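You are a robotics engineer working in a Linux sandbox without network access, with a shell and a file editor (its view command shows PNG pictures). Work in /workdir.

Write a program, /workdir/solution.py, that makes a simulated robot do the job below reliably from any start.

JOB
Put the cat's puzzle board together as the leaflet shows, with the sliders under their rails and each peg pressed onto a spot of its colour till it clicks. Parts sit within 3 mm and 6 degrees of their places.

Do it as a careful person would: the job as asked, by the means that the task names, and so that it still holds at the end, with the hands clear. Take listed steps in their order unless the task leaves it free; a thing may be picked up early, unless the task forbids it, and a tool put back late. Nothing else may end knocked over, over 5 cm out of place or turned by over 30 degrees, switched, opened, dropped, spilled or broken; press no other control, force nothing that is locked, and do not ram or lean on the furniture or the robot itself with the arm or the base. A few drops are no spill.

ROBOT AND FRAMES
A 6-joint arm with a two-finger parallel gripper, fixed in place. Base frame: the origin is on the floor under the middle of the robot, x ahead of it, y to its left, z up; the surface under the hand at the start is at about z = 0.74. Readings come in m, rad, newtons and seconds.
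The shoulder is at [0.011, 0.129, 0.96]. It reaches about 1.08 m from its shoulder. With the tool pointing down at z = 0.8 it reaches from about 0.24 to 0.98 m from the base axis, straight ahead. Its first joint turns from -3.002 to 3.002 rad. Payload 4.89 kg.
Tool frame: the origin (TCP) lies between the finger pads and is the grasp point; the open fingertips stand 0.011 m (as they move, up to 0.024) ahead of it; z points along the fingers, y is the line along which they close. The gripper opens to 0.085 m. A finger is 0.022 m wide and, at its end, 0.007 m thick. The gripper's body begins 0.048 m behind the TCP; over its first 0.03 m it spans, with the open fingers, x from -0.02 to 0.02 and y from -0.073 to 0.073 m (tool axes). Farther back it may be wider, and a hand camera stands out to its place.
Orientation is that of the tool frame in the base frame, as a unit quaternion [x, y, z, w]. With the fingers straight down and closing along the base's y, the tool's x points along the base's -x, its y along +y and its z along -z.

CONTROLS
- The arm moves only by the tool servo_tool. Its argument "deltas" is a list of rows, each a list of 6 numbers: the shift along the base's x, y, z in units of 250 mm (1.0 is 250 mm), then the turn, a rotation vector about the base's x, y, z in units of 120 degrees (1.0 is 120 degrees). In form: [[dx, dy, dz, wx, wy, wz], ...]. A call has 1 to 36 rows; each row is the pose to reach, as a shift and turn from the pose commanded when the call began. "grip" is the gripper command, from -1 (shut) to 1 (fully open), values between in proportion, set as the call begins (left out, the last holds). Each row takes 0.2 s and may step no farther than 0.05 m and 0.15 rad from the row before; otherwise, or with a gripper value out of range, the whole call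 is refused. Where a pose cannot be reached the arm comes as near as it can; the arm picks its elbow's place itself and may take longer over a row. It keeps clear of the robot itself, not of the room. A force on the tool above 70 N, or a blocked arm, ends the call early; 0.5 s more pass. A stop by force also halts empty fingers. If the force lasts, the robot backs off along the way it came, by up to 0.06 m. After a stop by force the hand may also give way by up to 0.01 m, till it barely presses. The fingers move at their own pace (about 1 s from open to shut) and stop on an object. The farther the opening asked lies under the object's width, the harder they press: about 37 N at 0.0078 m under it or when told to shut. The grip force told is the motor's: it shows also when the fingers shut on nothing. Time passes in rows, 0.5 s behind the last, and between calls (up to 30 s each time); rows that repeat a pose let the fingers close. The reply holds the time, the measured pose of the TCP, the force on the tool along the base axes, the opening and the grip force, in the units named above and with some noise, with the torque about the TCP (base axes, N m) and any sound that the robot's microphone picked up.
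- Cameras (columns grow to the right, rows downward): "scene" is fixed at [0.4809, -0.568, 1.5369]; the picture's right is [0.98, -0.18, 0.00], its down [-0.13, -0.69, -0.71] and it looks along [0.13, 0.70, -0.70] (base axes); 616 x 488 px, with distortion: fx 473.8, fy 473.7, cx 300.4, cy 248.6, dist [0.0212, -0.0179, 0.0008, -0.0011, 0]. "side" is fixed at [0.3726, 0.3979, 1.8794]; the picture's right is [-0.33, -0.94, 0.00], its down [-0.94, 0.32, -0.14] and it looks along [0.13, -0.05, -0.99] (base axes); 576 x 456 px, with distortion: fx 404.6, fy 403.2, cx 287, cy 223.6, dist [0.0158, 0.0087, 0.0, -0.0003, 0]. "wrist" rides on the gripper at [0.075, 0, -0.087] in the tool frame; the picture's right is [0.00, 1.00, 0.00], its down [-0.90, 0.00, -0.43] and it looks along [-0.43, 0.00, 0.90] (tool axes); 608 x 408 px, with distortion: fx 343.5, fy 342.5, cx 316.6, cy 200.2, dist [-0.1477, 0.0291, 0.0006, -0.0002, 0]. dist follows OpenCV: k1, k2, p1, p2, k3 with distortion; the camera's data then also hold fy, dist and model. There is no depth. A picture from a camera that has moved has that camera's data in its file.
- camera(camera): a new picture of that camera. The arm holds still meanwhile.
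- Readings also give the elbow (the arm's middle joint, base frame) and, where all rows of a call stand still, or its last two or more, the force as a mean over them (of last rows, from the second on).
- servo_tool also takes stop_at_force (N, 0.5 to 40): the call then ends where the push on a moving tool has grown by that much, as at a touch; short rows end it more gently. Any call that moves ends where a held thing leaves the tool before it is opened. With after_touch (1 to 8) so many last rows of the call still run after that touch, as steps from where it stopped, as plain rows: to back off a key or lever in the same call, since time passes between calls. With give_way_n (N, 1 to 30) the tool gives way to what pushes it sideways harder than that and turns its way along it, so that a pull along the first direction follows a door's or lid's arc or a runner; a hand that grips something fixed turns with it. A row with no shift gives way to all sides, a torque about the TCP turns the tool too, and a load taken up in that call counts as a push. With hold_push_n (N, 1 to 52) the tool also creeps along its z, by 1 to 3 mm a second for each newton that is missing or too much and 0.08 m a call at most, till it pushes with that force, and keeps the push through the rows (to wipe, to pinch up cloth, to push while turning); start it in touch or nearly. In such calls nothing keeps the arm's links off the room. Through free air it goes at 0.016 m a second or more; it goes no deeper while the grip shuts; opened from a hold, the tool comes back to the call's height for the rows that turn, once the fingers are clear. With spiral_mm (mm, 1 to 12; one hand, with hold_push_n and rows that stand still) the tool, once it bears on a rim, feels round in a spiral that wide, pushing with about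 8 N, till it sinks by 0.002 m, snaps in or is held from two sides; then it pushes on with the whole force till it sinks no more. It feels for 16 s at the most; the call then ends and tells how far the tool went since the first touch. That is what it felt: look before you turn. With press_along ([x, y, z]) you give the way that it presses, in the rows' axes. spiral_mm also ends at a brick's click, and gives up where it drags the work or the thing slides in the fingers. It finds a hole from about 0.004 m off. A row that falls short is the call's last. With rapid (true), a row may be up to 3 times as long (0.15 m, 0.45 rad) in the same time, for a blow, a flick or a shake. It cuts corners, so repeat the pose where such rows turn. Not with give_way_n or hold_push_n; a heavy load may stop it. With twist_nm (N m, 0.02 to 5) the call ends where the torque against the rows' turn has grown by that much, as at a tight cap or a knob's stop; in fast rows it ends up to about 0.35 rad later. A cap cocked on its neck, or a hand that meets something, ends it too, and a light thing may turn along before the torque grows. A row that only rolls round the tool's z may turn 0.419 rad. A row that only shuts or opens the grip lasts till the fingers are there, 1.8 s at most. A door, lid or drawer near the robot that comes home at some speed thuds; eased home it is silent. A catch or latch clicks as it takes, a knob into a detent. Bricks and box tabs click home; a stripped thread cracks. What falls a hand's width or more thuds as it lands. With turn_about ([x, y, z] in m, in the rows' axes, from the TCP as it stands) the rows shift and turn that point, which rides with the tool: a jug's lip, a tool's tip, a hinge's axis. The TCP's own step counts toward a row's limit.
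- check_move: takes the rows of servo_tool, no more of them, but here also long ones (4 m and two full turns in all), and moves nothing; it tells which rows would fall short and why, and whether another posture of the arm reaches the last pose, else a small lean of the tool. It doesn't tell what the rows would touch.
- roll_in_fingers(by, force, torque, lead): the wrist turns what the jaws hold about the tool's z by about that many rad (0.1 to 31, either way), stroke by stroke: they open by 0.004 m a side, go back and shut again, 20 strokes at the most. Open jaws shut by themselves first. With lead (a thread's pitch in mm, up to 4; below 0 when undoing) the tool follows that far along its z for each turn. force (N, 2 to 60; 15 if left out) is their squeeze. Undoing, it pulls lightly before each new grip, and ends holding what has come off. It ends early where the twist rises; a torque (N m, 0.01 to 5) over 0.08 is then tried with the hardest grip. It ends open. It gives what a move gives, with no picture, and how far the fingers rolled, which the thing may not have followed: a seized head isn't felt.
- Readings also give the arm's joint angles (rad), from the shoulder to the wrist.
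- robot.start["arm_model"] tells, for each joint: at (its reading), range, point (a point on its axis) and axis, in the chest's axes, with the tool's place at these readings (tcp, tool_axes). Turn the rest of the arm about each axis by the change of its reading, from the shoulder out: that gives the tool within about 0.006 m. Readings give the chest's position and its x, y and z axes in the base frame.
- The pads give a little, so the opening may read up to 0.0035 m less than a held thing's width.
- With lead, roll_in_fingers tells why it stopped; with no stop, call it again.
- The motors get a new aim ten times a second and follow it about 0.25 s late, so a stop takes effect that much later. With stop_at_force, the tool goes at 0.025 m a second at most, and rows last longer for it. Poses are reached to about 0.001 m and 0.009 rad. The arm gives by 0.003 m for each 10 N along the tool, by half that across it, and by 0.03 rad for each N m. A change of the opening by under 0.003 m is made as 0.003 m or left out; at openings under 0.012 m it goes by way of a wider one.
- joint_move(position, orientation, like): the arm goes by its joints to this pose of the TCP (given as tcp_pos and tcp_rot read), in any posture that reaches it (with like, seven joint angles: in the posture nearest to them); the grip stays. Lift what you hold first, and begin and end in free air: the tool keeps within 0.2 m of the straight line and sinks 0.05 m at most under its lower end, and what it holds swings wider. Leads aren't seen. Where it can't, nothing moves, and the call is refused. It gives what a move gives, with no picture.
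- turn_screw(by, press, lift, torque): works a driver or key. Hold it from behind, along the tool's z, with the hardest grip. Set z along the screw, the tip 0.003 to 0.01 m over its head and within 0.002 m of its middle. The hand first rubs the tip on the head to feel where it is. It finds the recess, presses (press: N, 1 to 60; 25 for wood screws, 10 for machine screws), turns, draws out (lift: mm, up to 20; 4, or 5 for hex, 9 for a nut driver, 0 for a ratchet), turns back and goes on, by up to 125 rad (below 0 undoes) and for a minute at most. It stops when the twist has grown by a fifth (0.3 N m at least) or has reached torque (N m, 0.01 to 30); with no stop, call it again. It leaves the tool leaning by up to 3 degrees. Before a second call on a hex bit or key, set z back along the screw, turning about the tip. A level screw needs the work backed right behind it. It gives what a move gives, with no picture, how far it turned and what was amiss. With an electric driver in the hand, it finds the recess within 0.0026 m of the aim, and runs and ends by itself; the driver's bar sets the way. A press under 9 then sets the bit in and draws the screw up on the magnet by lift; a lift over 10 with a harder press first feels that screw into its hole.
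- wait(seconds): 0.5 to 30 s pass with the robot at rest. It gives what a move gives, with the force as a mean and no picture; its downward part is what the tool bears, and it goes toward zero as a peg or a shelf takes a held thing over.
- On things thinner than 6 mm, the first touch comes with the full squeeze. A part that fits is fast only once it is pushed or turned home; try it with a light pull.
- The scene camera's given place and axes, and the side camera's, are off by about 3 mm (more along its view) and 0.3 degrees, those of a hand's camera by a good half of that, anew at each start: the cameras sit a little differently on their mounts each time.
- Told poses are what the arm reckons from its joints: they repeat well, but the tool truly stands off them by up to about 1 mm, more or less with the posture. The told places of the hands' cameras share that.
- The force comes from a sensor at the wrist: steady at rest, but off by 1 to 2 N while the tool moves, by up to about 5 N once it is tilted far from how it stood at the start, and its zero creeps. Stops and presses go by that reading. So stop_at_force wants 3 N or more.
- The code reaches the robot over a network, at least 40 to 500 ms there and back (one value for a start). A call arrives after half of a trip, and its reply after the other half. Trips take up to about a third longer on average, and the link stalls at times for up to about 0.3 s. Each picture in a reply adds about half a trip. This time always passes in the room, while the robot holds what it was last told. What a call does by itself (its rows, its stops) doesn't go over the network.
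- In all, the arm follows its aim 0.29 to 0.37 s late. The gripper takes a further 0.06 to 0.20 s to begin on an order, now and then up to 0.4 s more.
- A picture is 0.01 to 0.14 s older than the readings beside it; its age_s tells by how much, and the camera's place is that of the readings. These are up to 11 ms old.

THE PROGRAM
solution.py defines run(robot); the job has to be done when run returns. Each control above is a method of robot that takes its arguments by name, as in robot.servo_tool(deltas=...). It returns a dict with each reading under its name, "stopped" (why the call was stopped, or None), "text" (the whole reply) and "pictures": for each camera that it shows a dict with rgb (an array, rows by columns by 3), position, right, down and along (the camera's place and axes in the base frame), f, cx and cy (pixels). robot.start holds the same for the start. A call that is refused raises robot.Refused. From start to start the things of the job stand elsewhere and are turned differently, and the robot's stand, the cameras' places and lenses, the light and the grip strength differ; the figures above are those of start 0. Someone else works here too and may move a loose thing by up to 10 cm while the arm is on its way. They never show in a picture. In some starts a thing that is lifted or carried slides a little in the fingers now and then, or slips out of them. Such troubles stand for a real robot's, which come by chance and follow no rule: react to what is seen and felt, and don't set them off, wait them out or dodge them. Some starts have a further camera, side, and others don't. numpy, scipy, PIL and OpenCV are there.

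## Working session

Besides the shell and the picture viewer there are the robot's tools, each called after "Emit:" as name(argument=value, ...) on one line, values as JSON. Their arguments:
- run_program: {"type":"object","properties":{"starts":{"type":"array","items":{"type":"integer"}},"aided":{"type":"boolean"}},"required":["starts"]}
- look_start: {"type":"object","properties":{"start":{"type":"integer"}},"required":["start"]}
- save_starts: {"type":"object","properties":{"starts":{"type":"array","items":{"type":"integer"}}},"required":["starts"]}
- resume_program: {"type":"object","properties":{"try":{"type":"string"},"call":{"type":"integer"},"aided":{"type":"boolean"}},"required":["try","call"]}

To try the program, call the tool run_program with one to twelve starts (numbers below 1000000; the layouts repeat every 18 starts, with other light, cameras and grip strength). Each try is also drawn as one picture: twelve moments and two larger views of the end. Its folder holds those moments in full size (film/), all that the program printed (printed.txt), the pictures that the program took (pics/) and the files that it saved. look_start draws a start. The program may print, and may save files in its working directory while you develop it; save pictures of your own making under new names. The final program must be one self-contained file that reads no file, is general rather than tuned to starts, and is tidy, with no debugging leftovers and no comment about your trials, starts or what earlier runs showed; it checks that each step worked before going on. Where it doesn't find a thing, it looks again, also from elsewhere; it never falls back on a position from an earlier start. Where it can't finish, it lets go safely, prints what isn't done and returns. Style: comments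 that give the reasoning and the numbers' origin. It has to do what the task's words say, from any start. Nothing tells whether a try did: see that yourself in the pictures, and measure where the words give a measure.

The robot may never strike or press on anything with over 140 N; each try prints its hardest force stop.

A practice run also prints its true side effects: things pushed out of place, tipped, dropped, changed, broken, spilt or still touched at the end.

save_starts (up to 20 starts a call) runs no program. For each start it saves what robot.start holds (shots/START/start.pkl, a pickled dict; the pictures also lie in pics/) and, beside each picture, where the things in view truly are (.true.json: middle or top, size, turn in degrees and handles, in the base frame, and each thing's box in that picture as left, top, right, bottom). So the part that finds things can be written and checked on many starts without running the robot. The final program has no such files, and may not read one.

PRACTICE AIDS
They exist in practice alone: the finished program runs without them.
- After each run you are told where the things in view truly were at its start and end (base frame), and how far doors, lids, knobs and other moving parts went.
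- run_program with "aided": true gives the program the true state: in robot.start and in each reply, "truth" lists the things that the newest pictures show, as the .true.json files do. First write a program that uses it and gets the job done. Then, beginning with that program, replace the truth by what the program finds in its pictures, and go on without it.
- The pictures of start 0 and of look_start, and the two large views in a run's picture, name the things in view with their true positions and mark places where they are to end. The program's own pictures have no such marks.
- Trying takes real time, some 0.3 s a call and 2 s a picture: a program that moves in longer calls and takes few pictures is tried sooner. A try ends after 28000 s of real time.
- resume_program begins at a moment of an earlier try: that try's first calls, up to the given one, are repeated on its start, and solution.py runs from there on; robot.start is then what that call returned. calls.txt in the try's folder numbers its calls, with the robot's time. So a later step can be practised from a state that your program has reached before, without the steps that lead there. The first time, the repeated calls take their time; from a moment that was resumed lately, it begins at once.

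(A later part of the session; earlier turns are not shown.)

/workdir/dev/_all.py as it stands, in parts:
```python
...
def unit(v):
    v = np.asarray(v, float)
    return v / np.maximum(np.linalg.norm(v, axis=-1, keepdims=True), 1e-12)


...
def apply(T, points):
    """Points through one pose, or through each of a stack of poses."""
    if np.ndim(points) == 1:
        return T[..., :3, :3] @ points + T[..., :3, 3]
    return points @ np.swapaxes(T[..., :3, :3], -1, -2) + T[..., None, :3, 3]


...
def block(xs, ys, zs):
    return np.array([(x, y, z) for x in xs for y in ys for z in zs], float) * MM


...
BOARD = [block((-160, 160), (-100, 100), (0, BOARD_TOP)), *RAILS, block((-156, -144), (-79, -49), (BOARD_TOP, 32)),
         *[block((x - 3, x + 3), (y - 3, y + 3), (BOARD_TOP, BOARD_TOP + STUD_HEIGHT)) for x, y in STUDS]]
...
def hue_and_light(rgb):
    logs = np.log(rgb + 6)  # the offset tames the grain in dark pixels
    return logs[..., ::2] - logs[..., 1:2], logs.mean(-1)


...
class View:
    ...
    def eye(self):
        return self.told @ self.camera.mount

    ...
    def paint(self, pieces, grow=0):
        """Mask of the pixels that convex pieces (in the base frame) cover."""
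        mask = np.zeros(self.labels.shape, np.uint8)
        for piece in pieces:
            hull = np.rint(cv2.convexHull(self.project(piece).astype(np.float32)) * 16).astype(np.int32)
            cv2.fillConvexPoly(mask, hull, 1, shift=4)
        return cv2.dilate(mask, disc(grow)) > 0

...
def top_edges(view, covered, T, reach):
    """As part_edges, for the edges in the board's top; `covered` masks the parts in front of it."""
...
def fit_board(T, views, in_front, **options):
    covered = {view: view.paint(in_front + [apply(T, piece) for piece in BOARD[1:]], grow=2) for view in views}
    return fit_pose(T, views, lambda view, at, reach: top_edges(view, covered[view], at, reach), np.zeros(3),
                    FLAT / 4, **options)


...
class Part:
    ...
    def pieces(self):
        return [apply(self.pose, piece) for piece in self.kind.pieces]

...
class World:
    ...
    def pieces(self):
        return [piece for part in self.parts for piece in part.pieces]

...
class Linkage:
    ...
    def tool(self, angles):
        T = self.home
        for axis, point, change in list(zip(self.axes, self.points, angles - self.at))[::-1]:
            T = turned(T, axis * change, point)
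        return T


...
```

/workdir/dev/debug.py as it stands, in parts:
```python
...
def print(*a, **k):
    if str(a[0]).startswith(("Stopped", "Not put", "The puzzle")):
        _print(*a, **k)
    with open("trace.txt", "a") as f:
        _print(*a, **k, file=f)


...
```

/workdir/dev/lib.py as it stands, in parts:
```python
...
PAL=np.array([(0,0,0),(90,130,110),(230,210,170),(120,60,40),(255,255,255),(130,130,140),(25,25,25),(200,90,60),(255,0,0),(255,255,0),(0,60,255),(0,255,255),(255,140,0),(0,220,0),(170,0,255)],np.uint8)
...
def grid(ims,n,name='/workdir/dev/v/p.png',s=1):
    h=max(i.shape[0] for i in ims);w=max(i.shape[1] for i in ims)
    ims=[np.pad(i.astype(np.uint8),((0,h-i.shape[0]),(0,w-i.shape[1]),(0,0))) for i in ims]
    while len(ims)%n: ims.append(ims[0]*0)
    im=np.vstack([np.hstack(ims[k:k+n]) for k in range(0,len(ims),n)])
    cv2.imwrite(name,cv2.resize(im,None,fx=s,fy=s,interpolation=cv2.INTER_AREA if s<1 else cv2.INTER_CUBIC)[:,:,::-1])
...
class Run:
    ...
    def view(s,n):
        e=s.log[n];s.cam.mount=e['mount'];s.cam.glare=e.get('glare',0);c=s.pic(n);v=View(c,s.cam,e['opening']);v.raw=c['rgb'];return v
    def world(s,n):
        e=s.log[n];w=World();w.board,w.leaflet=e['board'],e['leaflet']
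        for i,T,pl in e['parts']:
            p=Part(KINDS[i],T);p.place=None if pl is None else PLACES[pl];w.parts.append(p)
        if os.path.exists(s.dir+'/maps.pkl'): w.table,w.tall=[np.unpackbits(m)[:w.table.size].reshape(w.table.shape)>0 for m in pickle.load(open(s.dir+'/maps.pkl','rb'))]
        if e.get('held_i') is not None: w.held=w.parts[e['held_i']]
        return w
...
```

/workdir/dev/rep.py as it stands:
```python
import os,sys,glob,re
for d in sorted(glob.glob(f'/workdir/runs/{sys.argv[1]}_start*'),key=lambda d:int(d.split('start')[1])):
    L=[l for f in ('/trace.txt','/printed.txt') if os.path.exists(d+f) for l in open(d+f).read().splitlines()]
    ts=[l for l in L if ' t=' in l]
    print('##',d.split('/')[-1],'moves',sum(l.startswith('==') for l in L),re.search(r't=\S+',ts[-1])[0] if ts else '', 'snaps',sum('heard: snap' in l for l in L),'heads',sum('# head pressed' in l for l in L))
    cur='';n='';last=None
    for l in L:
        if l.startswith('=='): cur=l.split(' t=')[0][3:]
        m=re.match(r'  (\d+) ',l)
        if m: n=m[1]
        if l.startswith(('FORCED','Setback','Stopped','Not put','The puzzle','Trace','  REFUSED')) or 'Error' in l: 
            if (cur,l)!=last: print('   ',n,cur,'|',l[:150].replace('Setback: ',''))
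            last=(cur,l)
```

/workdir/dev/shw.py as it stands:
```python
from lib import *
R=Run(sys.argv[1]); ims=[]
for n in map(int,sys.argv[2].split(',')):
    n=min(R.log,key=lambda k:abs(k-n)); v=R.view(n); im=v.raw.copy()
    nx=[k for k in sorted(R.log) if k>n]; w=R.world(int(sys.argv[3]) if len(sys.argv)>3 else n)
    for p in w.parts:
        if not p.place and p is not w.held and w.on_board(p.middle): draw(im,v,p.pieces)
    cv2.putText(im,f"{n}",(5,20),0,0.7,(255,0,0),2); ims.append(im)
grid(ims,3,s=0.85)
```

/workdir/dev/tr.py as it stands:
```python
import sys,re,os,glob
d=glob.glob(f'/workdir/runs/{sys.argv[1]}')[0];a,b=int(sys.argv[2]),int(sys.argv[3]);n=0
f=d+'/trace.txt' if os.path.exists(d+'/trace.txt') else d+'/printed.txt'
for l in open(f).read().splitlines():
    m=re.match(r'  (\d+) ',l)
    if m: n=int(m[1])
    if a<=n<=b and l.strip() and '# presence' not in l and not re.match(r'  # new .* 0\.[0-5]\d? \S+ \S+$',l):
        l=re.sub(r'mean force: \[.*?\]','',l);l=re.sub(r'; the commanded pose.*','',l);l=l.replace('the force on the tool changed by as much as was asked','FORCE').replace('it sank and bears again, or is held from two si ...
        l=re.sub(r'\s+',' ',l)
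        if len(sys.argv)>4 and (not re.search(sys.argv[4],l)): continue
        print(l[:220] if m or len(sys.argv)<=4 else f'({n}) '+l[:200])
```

Emit:
run_program(starts=[295,271,205,263,247,234,276,283,254,280,259,231], aided=true)

```text
start 295: the program ran to its end; ended at 1233 s after 655 calls; force stops 0; side effects: none; picture: runs/052_start295/film.png
truly, at the start (base frame, m): puzzle board middle [0.853, 0.006, 0.758], turned -89.0 degrees; red slider middle [0.648, -0.333, 0.753], turned 13.0 degrees; yellow slider middle [0.647, -0.246, 0.753], turned -139.0 degrees; blue slider middle [0.731, -0.268, 0.753], turned 162.0 degrees; stop pin middle [0.691, 0.042, 0.761], turned -69.0 degrees; notched upright middle [0.821, 0.351, 0.782], turned 165.0 degrees; notched upright middle [0.79, 0.477, 0.782], turned -129.0 degrees; notched upright middle [0.941, 0.373, 0.782], turned -50.0 degrees; green treat drum middle [0.742, 0.24, 0.759], turned -74.0 degrees; purple treat drum middle [0.962, 0.284, 0.759], turned -87.0 degrees; treat cup middle [0.657, 0.331, 0.758], turned -144.0 degrees; cup cover middle [0.825, -0.235, 0.755], turned 33.0 degrees; treat cup middle [0.707, 0.435, 0.758], turned -88.0 degrees; cup cover middle [0.691, -0.108, 0.755], turned -46.0 degrees; tall orange peg middle [0.943, -0.304, 0.75], turned 4.0 degrees; short teal peg middle [0.743, -0.343, 0.75], turned 117.0 degrees
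truly, at the end (base frame, m): puzzle board middle [0.85, 0.007, 0.758], turned -89.0 degrees; red slider middle [0.785, 0.109, 0.777], turned 91.0 degrees; yellow slider middle [0.786, 0.059, 0.777], turned -89.0 degrees; blue slider middle [0.786, 0.008, 0.777], turned 91.0 degrees; stop pin middle [0.787, -0.042, 0.768], turned -68.0 degrees; notched upright middle [0.912, 0.136, 0.789], turned 91.0 degrees; notched upright middle [0.915, -0.028, 0.789], turned -88.0 degrees; notched upright middle [0.914, 0.054, 0.789], turned -89.0 degrees; green treat drum middle [0.913, 0.096, 0.819], turned -89.0 degrees; purple treat drum middle [0.914, 0.013, 0.82], turned 91.0 degrees; treat cup middle [0.914, -0.109, 0.765], turned -172.0 degrees; cup cover middle [0.915, -0.109, 0.791], turned 36.0 degrees; treat cup middle [0.85, -0.11, 0.765], turned -132.0 degrees; cup cover middle [0.851, -0.11, 0.791], turned -45.0 degrees; tall orange peg middle [0.851, 0.068, 0.793], turned 112.0 degrees; short teal peg middle [0.852, 0.031, 0.781], turned -124.0 degrees
The puzzle is put together.

start 271: the program ran to its end; ended at 1140 s after 604 calls; force stops 0; side effects: none; picture: runs/052_start271/film.png
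truly, at the start (base frame, m): puzzle board middle [0.809, 0.105, 0.758], turned -90.0 degrees; red slider middle [0.634, -0.208, 0.753], turned 26.0 degrees; yellow slider middle [0.905, -0.272, 0.753], turned -180.0 degrees; blue slider middle [0.745, -0.29, 0.753], turned 54.0 degrees; stop pin middle [0.698, -0.214, 0.761], turned 78.0 degrees; notched upright middle [0.852, 0.47, 0.782], turned -180.0 degrees; notched upright middle [0.661, 0.302, 0.782], turned 123.0 degrees; notched upright middle [0.78, 0.397, 0.782], turned 179.0 degrees; green treat drum middle [0.971, 0.377, 0.759], turned -42.0 degrees; purple treat drum middle [0.903, 0.57, 0.759], turned 144.0 degrees; treat cup middle [0.869, 0.396, 0.758], turned 112.0 degrees; cup cover middle [0.654, -0.338, 0.755], turned 80.0 degrees; treat cup middle [0.649, 0.231, 0.758], turned 38.0 degrees; cup cover middle [0.821, -0.252, 0.755], turned 2.0 degrees; tall orange peg middle [0.618, 0.013, 0.75], turned 15.0 degrees; short teal peg middle [0.872, -0.101, 0.75], turned -96.0 degrees
truly, at the end (base frame, m): puzzle board middle [0.81, 0.106, 0.758], turned -90.0 degrees; red slider middle [0.746, 0.209, 0.777], turned 91.0 degrees; yellow slider middle [0.746, 0.158, 0.777], turned -90.0 degrees; blue slider middle [0.745, 0.108, 0.777], turned 90.0 degrees; stop pin middle [0.746, 0.058, 0.768], turned 109.0 degrees; notched upright middle [0.874, 0.07, 0.789], turned 90.0 degrees; notched upright middle [0.874, 0.233, 0.789], turned 90.0 degrees; notched upright middle [0.874, 0.152, 0.789], turned 90.0 degrees; green treat drum middle [0.874, 0.193, 0.82], turned -90.0 degrees; purple treat drum middle [0.874, 0.109, 0.819], turned 90.0 degrees; treat cup middle [0.872, -0.012, 0.765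], turned 82.0 degrees; cup cover middle [0.808, -0.012, 0.791], turned 110.0 degrees; treat cup middle [0.808, -0.012, 0.765], turned 8.0 degrees; cup cover middle [0.872, -0.012, 0.791], turned 17.0 degrees; tall orange peg middle [0.812, 0.167, 0.793], turned -105.0 degrees; short teal peg middle [0.812, 0.204, 0.781], turned 76.0 degrees
The puzzle is put together.

start 205: the program ran to its end; ended at 1060 s after 611 calls; force stops 0; side effects: none; picture: runs/052_start205/film.png
truly, at the start (base frame, m): puzzle board middle [0.853, 0.006, 0.758], turned -89.0 degrees; red slider middle [0.648, -0.333, 0.753], turned 13.0 degrees; yellow slider middle [0.647, -0.246, 0.753], turned -139.0 degrees; blue slider middle [0.731, -0.268, 0.753], turned 162.0 degrees; stop pin middle [0.691, 0.042, 0.761], turned -69.0 degrees; notched upright middle [0.821, 0.351, 0.782], turned 165.0 degrees; notched upright middle [0.79, 0.477, 0.782], turned -129.0 degrees; notched upright middle [0.941, 0.373, 0.782], turned -50.0 degrees; green treat drum middle [0.742, 0.24, 0.759], turned -74.0 degrees; purple treat drum middle [0.962, 0.284, 0.759], turned -87.0 degrees; treat cup middle [0.657, 0.331, 0.758], turned -144.0 degrees; cup cover middle [0.825, -0.235, 0.755], turned 33.0 degrees; treat cup middle [0.707, 0.435, 0.758], turned -88.0 degrees; cup cover middle [0.691, -0.108, 0.755], turned -46.0 degrees; tall orange peg middle [0.943, -0.304, 0.75], turned 4.0 degrees; short teal peg middle [0.743, -0.343, 0.75], turned 117.0 degrees
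truly, at the end (base frame, m): puzzle board middle [0.852, 0.007, 0.758], turned -89.0 degrees; red slider middle [0.788, 0.11, 0.777], turned 91.0 degrees; yellow slider middle [0.788, 0.06, 0.777], turned -90.0 degrees; blue slider middle [0.788, 0.009, 0.777], turned 90.0 degrees; stop pin middle [0.788, -0.042, 0.768], turned -69.0 degrees; notched upright middle [0.915, 0.135, 0.789], turned 91.0 degrees; notched upright middle [0.916, -0.029, 0.789], turned -90.0 degrees; notched upright middle [0.916, 0.053, 0.789], turned -90.0 degrees; green treat drum middle [0.916, 0.095, 0.819], turned -89.0 degrees; purple treat drum middle [0.916, 0.012, 0.82], turned 90.0 degrees; treat cup middle [0.915, -0.11, 0.765], turned -173.0 degrees; cup cover middle [0.915, -0.109, 0.791], turned 48.0 degrees; treat cup middle [0.851, -0.11, 0.765], turned -132.0 degrees; cup cover middle [0.851, -0.11, 0.791], turned -46.0 degrees; tall orange peg middle [0.853, 0.068, 0.793], turned 112.0 degrees; short teal peg middle [0.854, 0.031, 0.781], turned -36.0 degrees
The puzzle is put together.

start 263: the program ran to its end; ended at 1065 s after 610 calls; force stops 0; side effects: none; picture: runs/052_start263/film.png
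truly, at the start (base frame, m): puzzle board middle [0.84, 0.05, 0.758], turned -90.0 degrees; red slider middle [0.651, -0.288, 0.753], turned 142.0 degrees; yellow slider middle [0.67, 0.037, 0.753], turned 65.0 degrees; blue slider middle [0.688, -0.206, 0.753], turned -109.0 degrees; stop pin middle [0.632, -0.138, 0.761], turned -110.0 degrees; notched upright middle [0.704, 0.27, 0.782], turned 6.0 degrees; notched upright middle [0.766, 0.559, 0.782], turned 76.0 degrees; notched upright middle [1.003, 0.366, 0.782], turned 120.0 degrees; green treat drum middle [0.715, 0.352, 0.759], turned 71.0 degrees; purple treat drum middle [0.857, 0.417, 0.759], turned 93.0 degrees; treat cup middle [0.681, 0.193, 0.758], turned 5.0 degrees; cup cover middle [0.756, -0.48, 0.755], turned 87.0 degrees; treat cup middle [0.706, 0.473, 0.758], turned 76.0 degrees; cup cover middle [1.064, -0.289, 0.755], turned 178.0 degrees; tall orange peg middle [1.01, 0.039, 0.75], turned 97.0 degrees; short teal peg middle [0.679, -0.437, 0.75], turned -11.0 degrees
truly, at the end (base frame, m): puzzle board middle [0.84, 0.05, 0.758], turned -90.0 degrees; red slider middle [0.776, 0.154, 0.777], turned 90.0 degrees; yellow slider middle [0.776, 0.104, 0.777], turned 90.0 degrees; blue slider middle [0.776, 0.054, 0.777], turned -91.0 degrees; stop pin middle [0.776, 0.003, 0.768], turned -95.0 degrees; notched upright middle [0.904, 0.178, 0.789], turned -90.0 degrees; notched upright middle [0.904, 0.014, 0.789], turned 90.0 degrees; notched upright middle [0.904, 0.096, 0.789], turned 90.0 degrees; green treat drum middle [0.905, 0.137, 0.819], turned 90.0 degrees; purple treat drum middle [0.905, 0.056, 0.82], turned -90.0 degrees; treat cup middle [0.902, -0.067, 0.765], turned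 -10.0 degrees; cup cover middle [0.838, -0.067, 0.791], turned 117.0 degrees; treat cup middle [0.838, -0.067, 0.765], turned 31.0 degrees; cup cover middle [0.902, -0.068, 0.791], turned 178.0 degrees; tall orange peg middle [0.842, 0.111, 0.793], turned -74.0 degrees; short teal peg middle [0.842, 0.0, 0.781], turned 76.0 degrees
The puzzle is put together.

start 247: the program ran to its end; ended at 1194 s after 621 calls; force stops 0; side effects: none; picture: runs/052_start247/film.png
truly, at the start (base frame, m): puzzle board middle [0.724, -0.052, 0.758], turned 84.0 degrees; red slider middle [0.699, -0.288, 0.753], turned 8.0 degrees; yellow slider middle [0.604, -0.316, 0.753], turned -105.0 degrees; blue slider middle [0.742, -0.523, 0.753], turned 107.0 degrees; stop pin middle [0.651, 0.168, 0.761], turned -85.0 degrees; notched upright middle [0.82, 0.159, 0.782], turned 150.0 degrees; notched upright middle [0.81, 0.312, 0.782], turned 116.0 degrees; notched upright middle [0.641, 0.236, 0.782], turned 139.0 degrees; green treat drum middle [0.706, 0.311, 0.759], turned -81.0 degrees; purple treat drum middle [0.937, 0.347, 0.759], turned 17.0 degrees; treat cup middle [0.784, 0.24, 0.758], turned 65.0 degrees; cup cover middle [1.053, -0.366, 0.755], turned 179.0 degrees; treat cup middle [0.722, 0.427, 0.758], turned -111.0 degrees; cup cover middle [0.912, -0.488, 0.755], turned -129.0 degrees; tall orange peg middle [0.677, -0.407, 0.75], turned 95.0 degrees; short teal peg middle [0.867, -0.302, 0.75], turned 149.0 degrees
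truly, at the end (base frame, m): puzzle board middle [0.723, -0.053, 0.758], turned 84.0 degrees; red slider middle [0.776, -0.162, 0.777], turned 84.0 degrees; yellow slider middle [0.781, -0.111, 0.777], turned -98.0 degrees; blue slider middle [0.787, -0.061, 0.777], turned 84.0 degrees; stop pin middle [0.792, -0.011, 0.768], turned -91.0 degrees; notched upright middle [0.646, -0.173, 0.789], turned 84.0 degrees; notched upright middle [0.664, -0.01, 0.789], turned 84.0 degrees; notched upright middle [0.655, -0.091, 0.789], turned 84.0 degrees; green treat drum middle [0.65, -0.132, 0.819], turned 84.0 degrees; purple treat drum middle [0.659, -0.05, 0.82], turned -96.0 degrees; treat cup middle [0.675, 0.071, 0.765], turned 44.0 degrees; cup cover middle [0.674, 0.072, 0.791], turned -173.0 degrees; treat cup middle [0.738, 0.065, 0.765], turned -99.0 degrees; cup cover middle [0.739, 0.064, 0.791], turned -75.0 degrees; tall orange peg middle [0.723, -0.04, 0.793], turned -111.0 degrees; short teal peg middle [0.71, -0.15, 0.781], turned -57.0 degrees
The puzzle is put together.

start 234: the program ran to its end; ended at 1061 s after 588 calls; force stops 0; side effects: none; picture: runs/052_start234/film.png
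truly, at the start (base frame, m): puzzle board middle [0.756, 0.275, 0.758], turned 95.0 degrees; red slider middle [0.635, -0.235, 0.753], turned 100.0 degrees; yellow slider middle [0.592, -0.073, 0.753], turned -174.0 degrees; blue slider middle [0.534, 0.01, 0.753], turned 111.0 degrees; stop pin middle [0.561, 0.211, 0.761], turned -42.0 degrees; notched upright middle [0.777, 0.518, 0.782], turned 13.0 degrees; notched upright middle [0.833, 0.574, 0.782], turned -147.0 degrees; notched upright middle [0.681, 0.526, 0.782], turned -60.0 degrees; green treat drum middle [0.6, 0.543, 0.759], turned -66.0 degrees; purple treat drum middle [0.668, 0.645, 0.759], turned -11.0 degrees; treat cup middle [0.589, 0.363, 0.758], turned -66.0 degrees; cup cover middle [0.681, -0.024, 0.755], turned -8.0 degrees; treat cup middle [0.511, 0.659, 0.758], turned -171.0 degrees; cup cover middle [0.556, 0.115, 0.755], turned -109.0 degrees; tall orange peg middle [0.824, 0.049, 0.75], turned -28.0 degrees; short teal peg middle [0.777, -0.183, 0.75], turned -145.0 degrees
truly, at the end (base frame, m): puzzle board middle [0.754, 0.273, 0.758], turned 94.0 degrees; red slider middle [0.826, 0.175, 0.777], turned 95.0 degrees; yellow slider middle [0.822, 0.225, 0.777], turned -85.0 degrees; blue slider middle [0.817, 0.276, 0.777], turned 94.0 degrees; stop pin middle [0.814, 0.326, 0.768], turned -38.0 degrees; notched upright middle [0.7, 0.141, 0.789], turned -86.0 degrees; notched upright middle [0.688, 0.304, 0.789], turned -86.0 degrees; notched upright middle [0.693, 0.223, 0.789], turned -86.0 degrees; green treat drum middle [0.697, 0.182, 0.819], turned 94.0 degrees; purple treat drum middle [0.69, 0.263, 0.819], turned 94.0 degrees; treat cup middle [0.684, 0.386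, 0.765], turned -61.0 degrees; cup cover middle [0.747, 0.391, 0.791], turned 27.0 degrees; treat cup middle [0.747, 0.391, 0.765], turned 163.0 degrees; cup cover middle [0.684, 0.386, 0.791], turned -90.0 degrees; tall orange peg middle [0.757, 0.212, 0.793], turned -143.0 degrees; short teal peg middle [0.748, 0.323, 0.781], turned 169.0 degrees
The puzzle is put together.

start 276: the program ran to its end; ended at 1142 s after 662 calls; force stops 0; side effects: none; picture: runs/052_start276/film.png
truly, at the start (base frame, m): puzzle board middle [0.74, 0.05, 0.758], turned -90.0 degrees; red slider middle [0.594, -0.448, 0.753], turned -37.0 degrees; yellow slider middle [0.565, -0.152, 0.753], turned 79.0 degrees; blue slider middle [0.699, -0.392, 0.753], turned -145.0 degrees; stop pin middle [0.664, -0.152, 0.761], turned 146.0 degrees; notched upright middle [0.595, 0.131, 0.782], turned -63.0 degrees; notched upright middle [0.584, 0.372, 0.782], turned 79.0 degrees; notched upright middle [0.675, 0.463, 0.782], turned 68.0 degrees; green treat drum middle [0.762, 0.511, 0.759], turned -89.0 degrees; purple treat drum middle [0.559, -0.011, 0.759], turned 35.0 degrees; treat cup middle [0.566, 0.262, 0.758], turned -167.0 degrees; cup cover middle [0.619, -0.31, 0.755], turned -30.0 degrees; treat cup middle [0.697, 0.3, 0.758], turned -20.0 degrees; cup cover middle [1.045, -0.236, 0.755], turned 149.0 degrees; tall orange peg middle [0.748, -0.278, 0.75], turned -4.0 degrees; short teal peg middle [0.523, -0.218, 0.75], turned 95.0 degrees
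truly, at the end (base frame, m): puzzle board middle [0.737, 0.051, 0.758], turned -91.0 degrees; red slider middle [0.674, 0.155, 0.777], turned -90.0 degrees; yellow slider middle [0.673, 0.105, 0.777], turned 89.0 degrees; blue slider middle [0.673, 0.055, 0.777], turned -90.0 degrees; stop pin middle [0.672, 0.004, 0.768], turned 160.0 degrees; notched upright middle [0.802, 0.179, 0.789], turned -91.0 degrees; notched upright middle [0.801, 0.097, 0.789], turned 90.0 degrees; notched upright middle [0.8, 0.015, 0.789], turned 89.0 degrees; green treat drum middle [0.802, 0.138, 0.819], turned -91.0 degrees; purple treat drum middle [0.8, 0.056, 0.82], turned -91.0 degrees; treat cup middle [0.733, -0.067, 0.765], turned 165.0 degrees; cup cover middle [0.796, -0.067, 0.791], turned 25.0 degrees; treat cup middle [0.797, -0.067, 0.765], turned -51.0 degrees; cup cover middle [0.733, -0.066, 0.791], turned 149.0 degrees; tall orange peg middle [0.739, 0.112, 0.793], turned 128.0 degrees; short teal peg middle [0.739, 0.075, 0.781], turned -3.0 degrees
The puzzle is put together.

start 283: the program ran to its end; ended at 1173 s after 659 calls; force stops 0; side effects: none; picture: runs/052_start283/film.png
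truly, at the start (base frame, m): puzzle board middle [0.724, -0.052, 0.758], turned 84.0 degrees; red slider middle [0.699, -0.288, 0.753], turned 8.0 degrees; yellow slider middle [0.604, -0.316, 0.753], turned -105.0 degrees; blue slider middle [0.742, -0.523, 0.753], turned 107.0 degrees; stop pin middle [0.651, 0.168, 0.761], turned -85.0 degrees; notched upright middle [0.82, 0.159, 0.782], turned 150.0 degrees; notched upright middle [0.81, 0.312, 0.782], turned 116.0 degrees; notched upright middle [0.641, 0.236, 0.782], turned 139.0 degrees; green treat drum middle [0.706, 0.311, 0.759], turned -81.0 degrees; purple treat drum middle [0.937, 0.347, 0.759], turned 17.0 degrees; treat cup middle [0.784, 0.24, 0.758], turned 65.0 degrees; cup cover middle [1.053, -0.366, 0.755], turned 179.0 degrees; treat cup middle [0.722, 0.427, 0.758], turned -111.0 degrees; cup cover middle [0.912, -0.488, 0.755], turned -129.0 degrees; tall orange peg middle [0.677, -0.407, 0.75], turned 95.0 degrees; short teal peg middle [0.867, -0.302, 0.75], turned 149.0 degrees
truly, at the end (base frame, m): puzzle board middle [0.722, -0.053, 0.758], turned 84.0 degrees; red slider middle [0.775, -0.163, 0.777], turned 84.0 degrees; yellow slider middle [0.78, -0.113, 0.777], turned -97.0 degrees; blue slider middle [0.785, -0.062, 0.777], turned 84.0 degrees; stop pin middle [0.791, -0.012, 0.768], turned -91.0 degrees; notched upright middle [0.645, -0.174, 0.789], turned 84.0 degrees; notched upright middle [0.662, -0.011, 0.789], turned 84.0 degrees; notched upright middle [0.653, -0.092, 0.789], turned 84.0 degrees; green treat drum middle [0.65, -0.133, 0.819], turned 84.0 degrees; purple treat drum middle [0.658, -0.051, 0.82], turned -96.0 degrees; treat cup middle [0.673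, 0.07, 0.765], turned 77.0 degrees; cup cover middle [0.672, 0.07, 0.791], turned -113.0 degrees; treat cup middle [0.737, 0.064, 0.765], turned -147.0 degrees; cup cover middle [0.737, 0.063, 0.791], turned -105.0 degrees; tall orange peg middle [0.721, -0.04, 0.793], turned -112.0 degrees; short teal peg middle [0.71, -0.151, 0.781], turned -57.0 degrees
The puzzle is put together.

start 254: the program ran to its end; ended at 992 s after 587 calls; force stops 0; side effects: none; picture: runs/052_start254/film.png
truly, at the start (base frame, m): puzzle board middle [0.82, 0.062, 0.758], turned -91.0 degrees; red slider middle [0.777, -0.257, 0.753], turned 59.0 degrees; yellow slider middle [0.699, -0.19, 0.753], turned -97.0 degrees; blue slider middle [0.704, -0.464, 0.753], turned 59.0 degrees; stop pin middle [0.93, -0.215, 0.761], turned -120.0 degrees; notched upright middle [0.647, 0.291, 0.782], turned -87.0 degrees; notched upright middle [0.938, 0.305, 0.782], turned -64.0 degrees; notched upright middle [1.023, 0.248, 0.782], turned 118.0 degrees; green treat drum middle [0.841, 0.345, 0.759], turned 30.0 degrees; purple treat drum middle [0.645, 0.056, 0.759], turned -119.0 degrees; treat cup middle [0.903, 0.446, 0.758], turned -178.0 degrees; cup cover middle [0.8, -0.161, 0.755], turned -128.0 degrees; treat cup middle [0.672, 0.437, 0.758], turned 175.0 degrees; cup cover middle [0.871, -0.512, 0.755], turned 176.0 degrees; tall orange peg middle [0.995, -0.057, 0.75], turned -51.0 degrees; short teal peg middle [0.657, -0.288, 0.75], turned -125.0 degrees
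truly, at the end (base frame, m): puzzle board middle [0.82, 0.062, 0.758], turned -91.0 degrees; red slider middle [0.758, 0.166, 0.777], turned 89.0 degrees; yellow slider middle [0.757, 0.116, 0.777], turned -91.0 degrees; blue slider middle [0.756, 0.065, 0.777], turned 88.0 degrees; stop pin middle [0.755, 0.015, 0.768], turned -121.0 degrees; notched upright middle [0.883, 0.025, 0.789], turned -91.0 degrees; notched upright middle [0.886, 0.189, 0.789], turned -91.0 degrees; notched upright middle [0.885, 0.106, 0.789], turned 89.0 degrees; green treat drum middle [0.886, 0.148, 0.819], turned 89.0 degrees; purple treat drum middle [0.885, 0.065, 0.819], turned 89.0 degrees; treat cup middle [0.88, -0.058, 0.765], turned 152.0 degrees; cup cover middle [0.88, -0.057, 0.791], turned -129.0 degrees; treat cup middle [0.817, -0.056, 0.765], turned 129.0 degrees; cup cover middle [0.816, -0.056, 0.791], turned -171.0 degrees; tall orange peg middle [0.824, 0.197, 0.793], turned -114.0 degrees; short teal peg middle [0.821, 0.012, 0.781], turned 164.0 degrees
The puzzle is put together.

start 280: the program ran to its end; ended at 1227 s after 620 calls; force stops 0; side effects: none; picture: runs/052_start280/film.png
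truly, at the start (base frame, m): puzzle board middle [0.79, 0.0, 0.758], turned -90.0 degrees; red slider middle [0.833, -0.507, 0.753], turned -101.0 degrees; yellow slider middle [0.615, -0.212, 0.753], turned -72.0 degrees; blue slider middle [1.039, -0.406, 0.753], turned -120.0 degrees; stop pin middle [0.819, -0.201, 0.761], turned -172.0 degrees; notched upright middle [0.581, 0.077, 0.782], turned -59.0 degrees; notched upright middle [0.868, 0.221, 0.782], turned -129.0 degrees; notched upright middle [0.804, 0.301, 0.782], turned -36.0 degrees; green treat drum middle [0.988, 0.317, 0.759], turned 35.0 degrees; purple treat drum middle [0.725, 0.226, 0.759], turned -20.0 degrees; treat cup middle [0.62, 0.163, 0.758], turned -177.0 degrees; cup cover middle [0.879, -0.319, 0.755], turned 15.0 degrees; treat cup middle [0.625, 0.347, 0.758], turned -27.0 degrees; cup cover middle [0.716, -0.238, 0.755], turned -89.0 degrees; tall orange peg middle [0.931, -0.127, 0.75], turned -86.0 degrees; short teal peg middle [0.605, -0.125, 0.75], turned -124.0 degrees
truly, at the end (base frame, m): puzzle board middle [0.788, 0.002, 0.758], turned -90.0 degrees; red slider middle [0.725, 0.105, 0.777], turned -90.0 degrees; yellow slider middle [0.725, 0.054, 0.777], turned -90.0 degrees; blue slider middle [0.724, 0.003, 0.777], turned -90.0 degrees; stop pin middle [0.724, -0.046, 0.768], turned -156.0 degrees; notched upright middle [0.853, 0.13, 0.789], turned -90.0 degrees; notched upright middle [0.852, 0.048, 0.789], turned -90.0 degrees; notched upright middle [0.852, -0.034, 0.789], turned -90.0 degrees; green treat drum middle [0.853, 0.089, 0.819], turned -90.0 degrees; purple treat drum middle [0.852, 0.006, 0.819], turned -90.0 degrees; treat cup middle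 [0.849, -0.116, 0.765], turned 166.0 degrees; cup cover middle [0.785, -0.116, 0.791], turned 30.0 degrees; treat cup middle [0.786, -0.116, 0.765], turned -58.0 degrees; cup cover middle [0.849, -0.116, 0.791], turned -74.0 degrees; tall orange peg middle [0.79, 0.137, 0.793], turned -154.0 degrees; short teal peg middle [0.79, 0.1, 0.781], turned 178.0 degrees
The puzzle is put together.

start 259: the program ran to its end; ended at 1520 s after 725 calls; force stops 0; side effects: none; picture: runs/052_start259/film.png
truly, at the start (base frame, m): puzzle board middle [0.853, 0.006, 0.758], turned -89.0 degrees; red slider middle [0.648, -0.333, 0.753], turned 13.0 degrees; yellow slider middle [0.647, -0.246, 0.753], turned -139.0 degrees; blue slider middle [0.731, -0.268, 0.753], turned 162.0 degrees; stop pin middle [0.691, 0.042, 0.761], turned -69.0 degrees; notched upright middle [0.821, 0.351, 0.782], turned 165.0 degrees; notched upright middle [0.79, 0.477, 0.782], turned -129.0 degrees; notched upright middle [0.941, 0.373, 0.782], turned -50.0 degrees; green treat drum middle [0.742, 0.24, 0.759], turned -74.0 degrees; purple treat drum middle [0.962, 0.284, 0.759], turned -87.0 degrees; treat cup middle [0.657, 0.331, 0.758], turned -144.0 degrees; cup cover middle [0.825, -0.235, 0.755], turned 33.0 degrees; treat cup middle [0.707, 0.435, 0.758], turned -88.0 degrees; cup cover middle [0.691, -0.108, 0.755], turned -46.0 degrees; tall orange peg middle [0.943, -0.304, 0.75], turned 4.0 degrees; short teal peg middle [0.743, -0.343, 0.75], turned 117.0 degrees
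truly, at the end (base frame, m): puzzle board middle [0.85, 0.004, 0.758], turned -89.0 degrees; red slider middle [0.785, 0.107, 0.777], turned 91.0 degrees; yellow slider middle [0.785, 0.056, 0.777], turned -89.0 degrees; blue slider middle [0.786, 0.005, 0.777], turned 91.0 degrees; stop pin middle [0.786, -0.044, 0.768], turned -69.0 degrees; notched upright middle [0.913, 0.133, 0.789], turned 91.0 degrees; notched upright middle [0.914, -0.031, 0.789], turned -89.0 degrees; notched upright middle [0.913, 0.051, 0.789], turned -89.0 degrees; green treat drum middle [0.913, 0.092, 0.82], turned -90.0 degrees; purple treat drum middle [0.914, 0.009, 0.82], turned 91.0 degrees; treat cup middle [0.914, -0.113, 0.765], turned 163.0 degrees; cup cover middle [0.914, -0.112, 0.791], turned 18.0 degrees; treat cup middle [0.85, -0.114, 0.765], turned -132.0 degrees; cup cover middle [0.85, -0.113, 0.791], turned -46.0 degrees; tall orange peg middle [0.851, 0.065, 0.793], turned 51.0 degrees; short teal peg middle [0.852, 0.028, 0.781], turned -44.0 degrees
The puzzle is put together.

start 231: the program ran to its end; ended at 1074 s after 529 calls; force stops 0; side effects: none; picture: runs/052_start231/film.png
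truly, at the start (base frame, m): puzzle board middle [0.776, 0.045, 0.758], turned -93.0 degrees; red slider middle [0.581, -0.339, 0.753], turned -64.0 degrees; yellow slider middle [0.573, -0.128, 0.753], turned 62.0 degrees; blue slider middle [0.695, -0.232, 0.753], turned -36.0 degrees; stop pin middle [0.631, 0.111, 0.761], turned -51.0 degrees; notched upright middle [0.759, 0.562, 0.782], turned -96.0 degrees; notched upright middle [0.77, 0.401, 0.782], turned -147.0 degrees; notched upright middle [0.668, 0.436, 0.782], turned -161.0 degrees; green treat drum middle [0.746, 0.466, 0.759], turned -8.0 degrees; purple treat drum middle [0.896, 0.323, 0.759], turned 22.0 degrees; treat cup middle [0.67, 0.321, 0.758], turned 141.0 degrees; cup cover middle [0.548, 0.131, 0.755], turned -72.0 degrees; treat cup middle [0.577, 0.309, 0.758], turned -139.0 degrees; cup cover middle [0.694, -0.403, 0.755], turned -58.0 degrees; tall orange peg middle [0.837, -0.165, 0.75], turned 28.0 degrees; short teal peg middle [0.593, -0.238, 0.75], turned -149.0 degrees
truly, at the end (base frame, m): puzzle board middle [0.775, 0.045, 0.758], turned -93.0 degrees; red slider middle [0.717, 0.152, 0.777], turned -94.0 degrees; yellow slider middle [0.714, 0.103, 0.777], turned 87.0 degrees; blue slider middle [0.711, 0.051, 0.777], turned -93.0 degrees; stop pin middle [0.708, 0.001, 0.768], turned -69.0 degrees; notched upright middle [0.759, 0.562, 0.782], turned -96.0 degrees; notched upright middle [0.77, 0.401, 0.782], turned -147.0 degrees; notched upright middle [0.668, 0.436, 0.782], turned -161.0 degrees; green treat drum middle [0.746, 0.466, 0.759], turned -8.0 degrees; purple treat drum middle [0.896, 0.323, 0.759], turned 22.0 degrees; treat cup middle [0.67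, 0.321, 0.758], turned 141.0 degrees; cup cover middle [0.548, 0.131, 0.755], turned -72.0 degrees; treat cup middle [0.577, 0.309, 0.758], turned -139.0 degrees; cup cover middle [0.694, -0.403, 0.755], turned -58.0 degrees; tall orange peg middle [0.751, -0.205, 0.769], turned -157.0 degrees; short teal peg middle [0.779, 0.069, 0.781], turned 176.0 degrees
Stopped: too many setbacks
Not put in: orange peg, orange peg, orange peg, upright, upright, upright, purple drum, green drum, cup, cup, cover, cover
```

```bash
cd /workdir/dev; python rep.py 052 | cut -c1-150
```

```text
## 052_start205 moves 30 t=1060.4 snaps 6 heads 0
    611 cover | The puzzle is put together.
## 052_start231 moves 14 t=1073.7 snaps 3 heads 0
    112 teal peg | the board is no longer where it was
    287 orange peg | the board is no longer where it was
    522 orange peg | Stopped: too many setbacks
    529 orange peg | Not put in: orange peg, orange peg, orange peg, upright, upright, upright, purple drum, green drum, cup, cup, cover, cover
    529 orange peg | Stopped: too many setbacks
    529 orange peg | Not put in: orange peg, orange peg, orange peg, upright, upright, upright, purple drum, green drum, cup, cup, cover, cover
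## 052_start234 moves 28 t=1060.8 snaps 6 heads 0
    588 cover | The puzzle is put together.
## 052_start247 moves 30 t=1194.2 snaps 6 heads 0
    521 cup | stopped in row 10: the held thing left the tool; the commanded pose is now the measured one
    621 cover | The puzzle is put together.
## 052_start254 moves 28 t=992.1 snaps 6 heads 0
    28 red slider | the jaws didn't get the red slider
    587 cover | The puzzle is put together.
## 052_start259 moves 35 t=1519.6 snaps 6 heads 0
    226 teal peg | stopped in row 2: the held thing left the tool; the commanded pose is now the measured one
    295 orange peg | the orange peg is no longer where it was
    332 orange peg | stopped in row 6: the held thing left the tool; the commanded pose is now the measured one
    356 orange peg | the board is no longer where it was
    621 cup | stopped in row 2: the held thing left the tool; the commanded pose is now the measured one
    725 cover | The puzzle is put together.
## 052_start263 moves 30 t=1065.2 snaps 6 heads 0
    610 cover | The puzzle is put together.
## 052_start271 moves 29 t=1139.9 snaps 6 heads 0
    604 cover | The puzzle is put together.
## 052_start276 moves 31 t=1141.9 snaps 6 heads 1
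    192 teal peg | the teal peg is down without a click
    202 teal peg | the teal peg is fast to the board
    296 orange peg | stopped in row 12: the held thing left the tool; the commanded pose is now the measured one
    341 orange peg | stopped in row 22: the held thing left the tool; the commanded pose is now the measured one
    600 cover | stopped in row 4: the held thing left the tool; the commanded pose is now the measured one
    662 cover | The puzzle is put together.
## 052_start280 moves 30 t=1226.6 snaps 6 heads 0
    373 orange peg | the board is no longer where it was
    620 cover | The puzzle is put together.
## 052_start283 moves 32 t=1173.0 snaps 6 heads 0
    51 yellow slider | the jaws didn't get the yellow slider
    339 orange peg | stopped in row 2: the held thing left the tool; the commanded pose is now the measured one
    540 cup | stopped in row 2: the held thing left the tool; the commanded pose is now the measured one
    659 cover | The puzzle is put together.
## 052_start295 moves 32 t=1232.6 snaps 6 heads 0
    170 teal peg | the jaws didn't get the teal peg
    594 cover | stopped in row 6: the held thing left the tool; the commanded pose is now the measured one
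    655 cover | The puzzle is put together.
```

```bash
cd /workdir/dev; python tr.py 052_start231 278 345 | cut -c1-160 | grep -v "judge\|presence\|mouth\|rows" | head -70; python shw.py 052_start231 $(grep picture ../runs/052_start231/trace.txt | awk '$1>=280 && $1<=320{print $1}' | head -6 | paste -sd,)
```

```text
 279 picture
 # pick orange peg d=[ 0.7 -0. 0. ] r=[ 0. 0. -0.8]
 287 picture
 # TRUE held orange peg d=[ 1. -0.6 -1.1] in tool [ 0.2 -0.6 1.5] tilt 0 for 0
Setback: the board is no longer where it was
 291 picture
 # TRUE held orange peg d=[-0.1 -0.2 -1.1] in tool [-0.1 -0.2 1.1] tilt 50 for 50
 293 picture
 # TRUE held orange peg d=[-0.4 -0.1 -0.9] in tool [0.4 0.1 0.9] tilt 50 for 50
 295 picture
 # TRUE held orange peg d=[-0.2 -0.4 -0.6] in tool [0.3 0.3 0.6] tilt 50 for 50
 # board d=[-0. -0.2 0. ] r=[ 0. 0. -0.1] 0.96 574.0
 298 picture
 # TRUE held orange peg d=[ 0.1 -0.2 -1. ] in tool [ 0.8 -0.2 0.6] tilt 0 for 0
Setback: the board is no longer where it was
 301 picture
 # TRUE held orange peg d=[-0.1 -0.6 -1.3] in tool [ 0.6 -0. 1.3] tilt 50 for 50
 303 picture
 # TRUE held orange peg d=[-0.1 -0.6 -0.6] in tool [ 0.1 -0.6 0.6] tilt 50 for 50
 305 picture
 # TRUE held orange peg d=[-0.2 -0. -1.2] in tool [-0. -0.2 1.2] tilt 50 for 50
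 # board d=[-0.1 0.2 0. ] r=[0. 0. 0.] 0.97 529.0
 308 picture
 # TRUE held orange peg d=[ 0.1 -0. -0.1] in tool [ 0. -0. 0.1] tilt 0 for 0
Setback: the board is no longer where it was
 311 picture
 # TRUE held orange peg d=[ 0.7 -0.3 -0.4] in tool [ 0.1 -0.8 0.4] tilt 50 for 50
 313 picture
 # TRUE held orange peg d=[ 0.4 0.2 -1. ] in tool [-0.4 0.3 1. ] tilt 50 for 50
 315 picture
 # TRUE held orange peg d=[-0.4 0. -0.7] in tool [-0. -0.4 0.7] tilt 50 for 50
 # board d=[ 0. -0. 0.] r=[ 0. 0. -0.1] 0.98 516.0
 318 picture
 # TRUE held orange peg d=[-0. 0.3 -0.8] in tool [0.5 0.3 0.6] tilt 0 for 0
Setback: the board is no longer where it was
 321 picture
 # TRUE held orange peg d=[ 0.1 0. -0.9] in tool [-0. -0.1 0.9] tilt 50 for 50
 323 picture
 # TRUE held orange peg d=[ 0.1 0.3 -1. ] in tool [-0.2 0.2 1. ] tilt 50 for 50
 325 picture
 # TRUE held orange peg d=[ 0.1 -0.1 -0.7] in tool [-0.2 0. 0.7] tilt 50 for 50
 # board d=[ 0.2 -0.2 0. ] r=[0. 0. 0.] 0.96 582.0
 328 picture
 # TRUE held orange peg d=[ 0.5 -0. -0.2] in tool [-0.1 -0.2 0.4] tilt 0 for 0
Setback: the board is no longer where it was
 331 picture
 # TRUE held orange peg d=[-0.1 -0.1 -1.2] in tool [ 0.2 -0. 1.2] tilt 50 for 50
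 333 picture
 # TRUE held orange peg d=[-0.6 -0.5 -1.1] in tool [ 0.4 -0.7 1.1] tilt 50 for 50
 335 picture
 # TRUE held orange peg d=[ 0.7 -0. -0.9] in tool [0.2 0.6 0.9] tilt 50 for 50
 # board d=[-0.1 0. 0. ] r=[0. 0. 0.] 0.98 512.0
 339 picture
 # TRUE held orange peg d=[ 0.9 0.1 -1.1] in tool [ 0.3 -0.4 1.3] tilt 0 for 0
Setback: the board is no longer where it was
 342 picture
 # TRUE held orange peg d=[-0.4 -0.6 -0.9] in tool [0.6 0.4 0.9] tilt 50 for 50
 344 picture
 # TRUE held orange peg d=[ 0.3 -0.6 -0.9] in tool [-0.2 -0.6 0.9] tilt 50 for 50
```

View /workdir/dev/v/p.png

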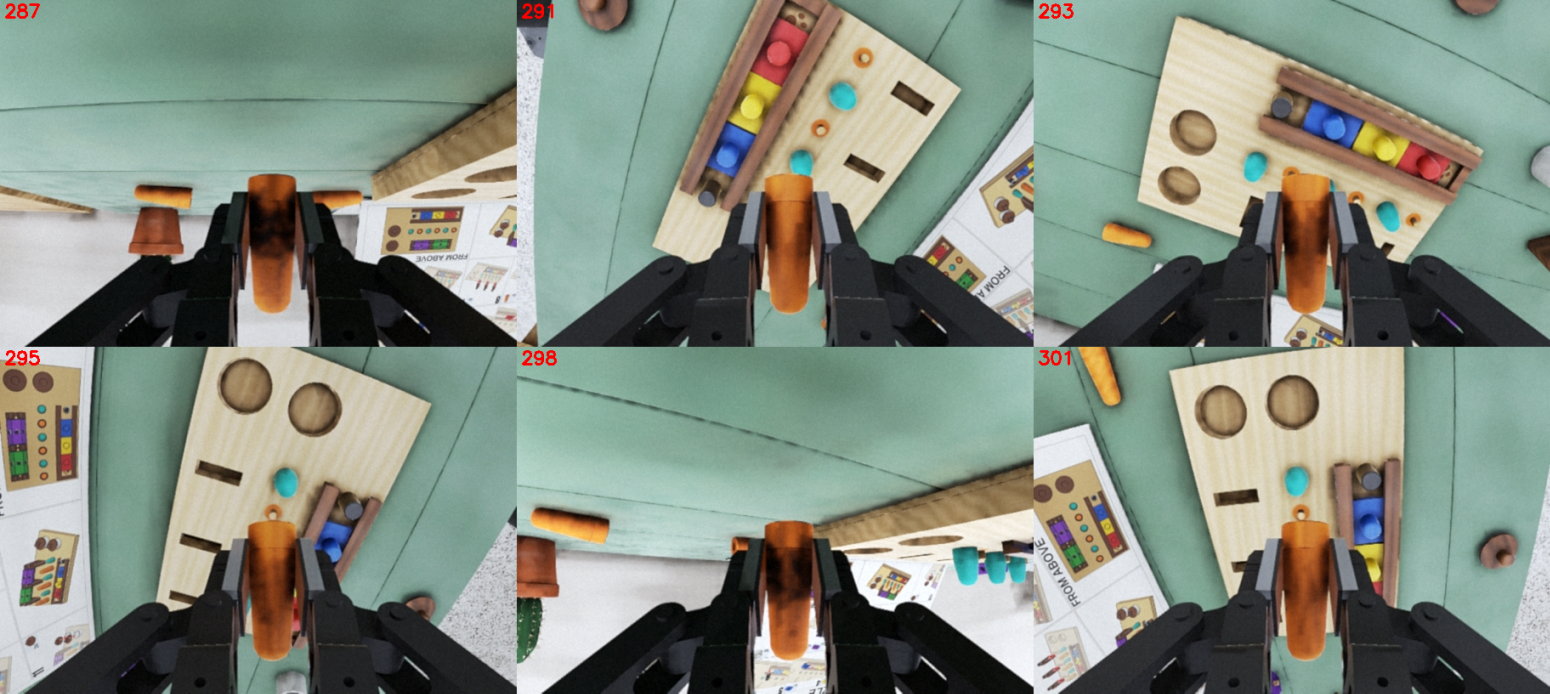

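```bash
cd /workdir/dev; cat > y6.py <<'E'
from lib import *
from multiprocessing import Pool
def job(name):
    R=Run(name); H=np.zeros((2,9)); low=[]
    for n in sorted(R.log)[10:]:
        e=R.log[n]
        if e['board'] is None: continue
        w=R.world(n); v=R.view(n)
        if w.held: v.fingers|=v.paint([apply(v.tool@e['hold'],p) for p in w.held.kind.pieces] if e.get('hold') is not None else w.held.pieces,grow=3)
        T,a,c=fit_board(w.board,[v],w.pieces())
        cov=v.paint(w.pieces()+[apply(w.board,p) for p in BOARD[1:]],grow=2)
        pts,nr,out=top_edges(v,cov,w.board,3)
        if not len(pts): continue
        el=np.degrees(np.arcsin(unit(v.eye[:3,3]-pts)[:,2])); b=np.clip(el//10,0,8).astype(int)
        np.add.at(H[0],b,1); np.add.at(H[1],b,abs(out)<2)
        if c>=60 and a<0.6: low.append((n,round(a,2),c,int(np.median(el))))
    return name,H,low
if __name__=='__main__':
    with Pool(2) as p: R=p.map(job,sys.argv[1:])
    for name,H,low in R: print(name[-3:],(H[1]/np.maximum(H[0],1)).round(2),low[:8])
    print(sum(H[0] for _,H,_ in R))
E
OMP_NUM_THREADS=1 python y6.py 052_start{231,259,280,295,263,247,276,283}
```

```text
231 [0.05 0.54 1.   0.97 0.71 0.96 0.99 0.96 0.92] [(112, np.float64(0.24), 154, 9), (168, np.float64(0.31), 174, 5), (287, 0.0, 112, 7), (298, 0.0, 147, 5), (308, 0.0, 150, 5), (318, 0.0, 151, 6), (328, 0.0, 151, 5), (339, 0.0, 150, 5)]
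259 [0.18 1.   0.99 0.99 0.94 0.94 0.9  0.92 0.97] [(356, np.float64(0.07), 147, 4), (368, np.float64(0.38), 74, 6), (585, np.float64(0.32), 130, 47)]
280 [0.15 0.91 0.95 0.99 0.96 0.95 0.9  0.94 0.81] [(334, np.float64(0.45), 103, 9), (373, np.float64(0.19), 124, 7), (499, np.float64(0.31), 129, 47)]
295 [0.33 0.   0.98 0.99 0.94 0.94 0.88 0.94 0.91] [(514, np.float64(0.33), 134, 47)]
263 [0.19 0.47 0.97 0.78 0.85 0.91 0.88 0.95 0.72] [(41, np.float64(0.38), 134, 36), (66, np.float64(0.59), 267, 40), (239, np.float64(0.53), 306, 51), (242, np.float64(0.48), 120, 11), (296, np.float64(0.41), 78, 17), (474, np.float64(0.32), 134, 48)]
247 [0.09 0.68 0.7  0.93 0.95 0.92 0.9  0.96 0.91] [(274, np.float64(0.56), 224, 12), (463, np.float64(0.5), 64, 55), (503, np.float64(0.53), 130, 52)]
276 [0.4  0.28 1.   0.99 0.97 0.97 0.93 0.97 0.97] [(520, np.float64(0.35), 128, 46)]
283 [0.05 0.66 0.93 0.98 0.98 0.96 0.93 0.95 0.94] [(294, np.float64(0.47), 223, 12), (503, np.float64(0.41), 70, 53), (563, np.float64(0.46), 107, 54)]
[ 4881.   812.   800. 16220. 30434. 28702. 17597. 10367.  4035.]
```

```bash
cd /workdir/dev; cat > y7.py <<'E'
from lib import *
ims=[]
for name,ns in (('052_start263',(41,66,239)),('052_start247',(463,)),('052_start283',(563,)),('052_start231',(168,))):
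    R=Run(name)
    for n in ns:
        v=R.view(n); ims+=[v.raw,PAL[v.labels]]
        w=R.world(n); m=v.paint([apply(w.board,block((-150,150),(20,36),(24,)))])|v.paint([apply(w.board,block((70,150),(-90,-35),(24,)))]); m&=~v.fingers&np.isin(v.labels,(WOOD,WHITE))
        if m.any(): print(name,n,R.cam.glare,R.cam.cast,np.percentile(hue_and_light(v.rgb[m])[0]-R.cam.cast[:2],[10,50,90],axis=0).T.round(2).tolist(),np.median(v.rgb[m],0))
grid(ims,4,s=.55)
E
python y7.py; grep -n "# board" ../runs/052_start263/trace.txt | awk '{print $(NF-1)}' | sort -n | head -8 | xargs
```

```text
052_start263 41 0.08339719474315643 [-0.286 -0.1    5.201] [[0.28, 0.29, 0.29], [-0.06, 0.04, 0.1]] [254.827 254.822 240.357]
052_start263 66 0.08339719474315643 [-0.286 -0.094  5.194] [[0.29, 0.29, 0.29], [-0.07, 0.02, 0.09]] [254.831 254.829 237.171]
052_start263 239 0.08339719474315643 [-0.286 -0.105  5.168] [[0.29, 0.29, 0.31], [-0.12, -0.05, 0.02]] [254.827 254.669 218.051]
052_start247 463 0.4841874837875366 [-0.234 -0.131  5.104] [[0.28, 0.36, 0.41], [-0.19, -0.14, -0.09]] [241.555 213.071 160.495]
052_start283 563 0.0 [-0.21  -0.232  4.782] [[0.26, 0.37, 0.42], [-0.24, -0.18, 0.11]] [173.685 147.664  95.592]
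052_start231 168 0.24183067679405212 [-0.223 -0.075  5.051] [[0.24, 0.24, 0.26], [0.01, 0.03, 0.04]] [216.587 211.993 202.876]
0.66 0.67 0.7 0.74 0.77 0.81 0.81 0.83
```

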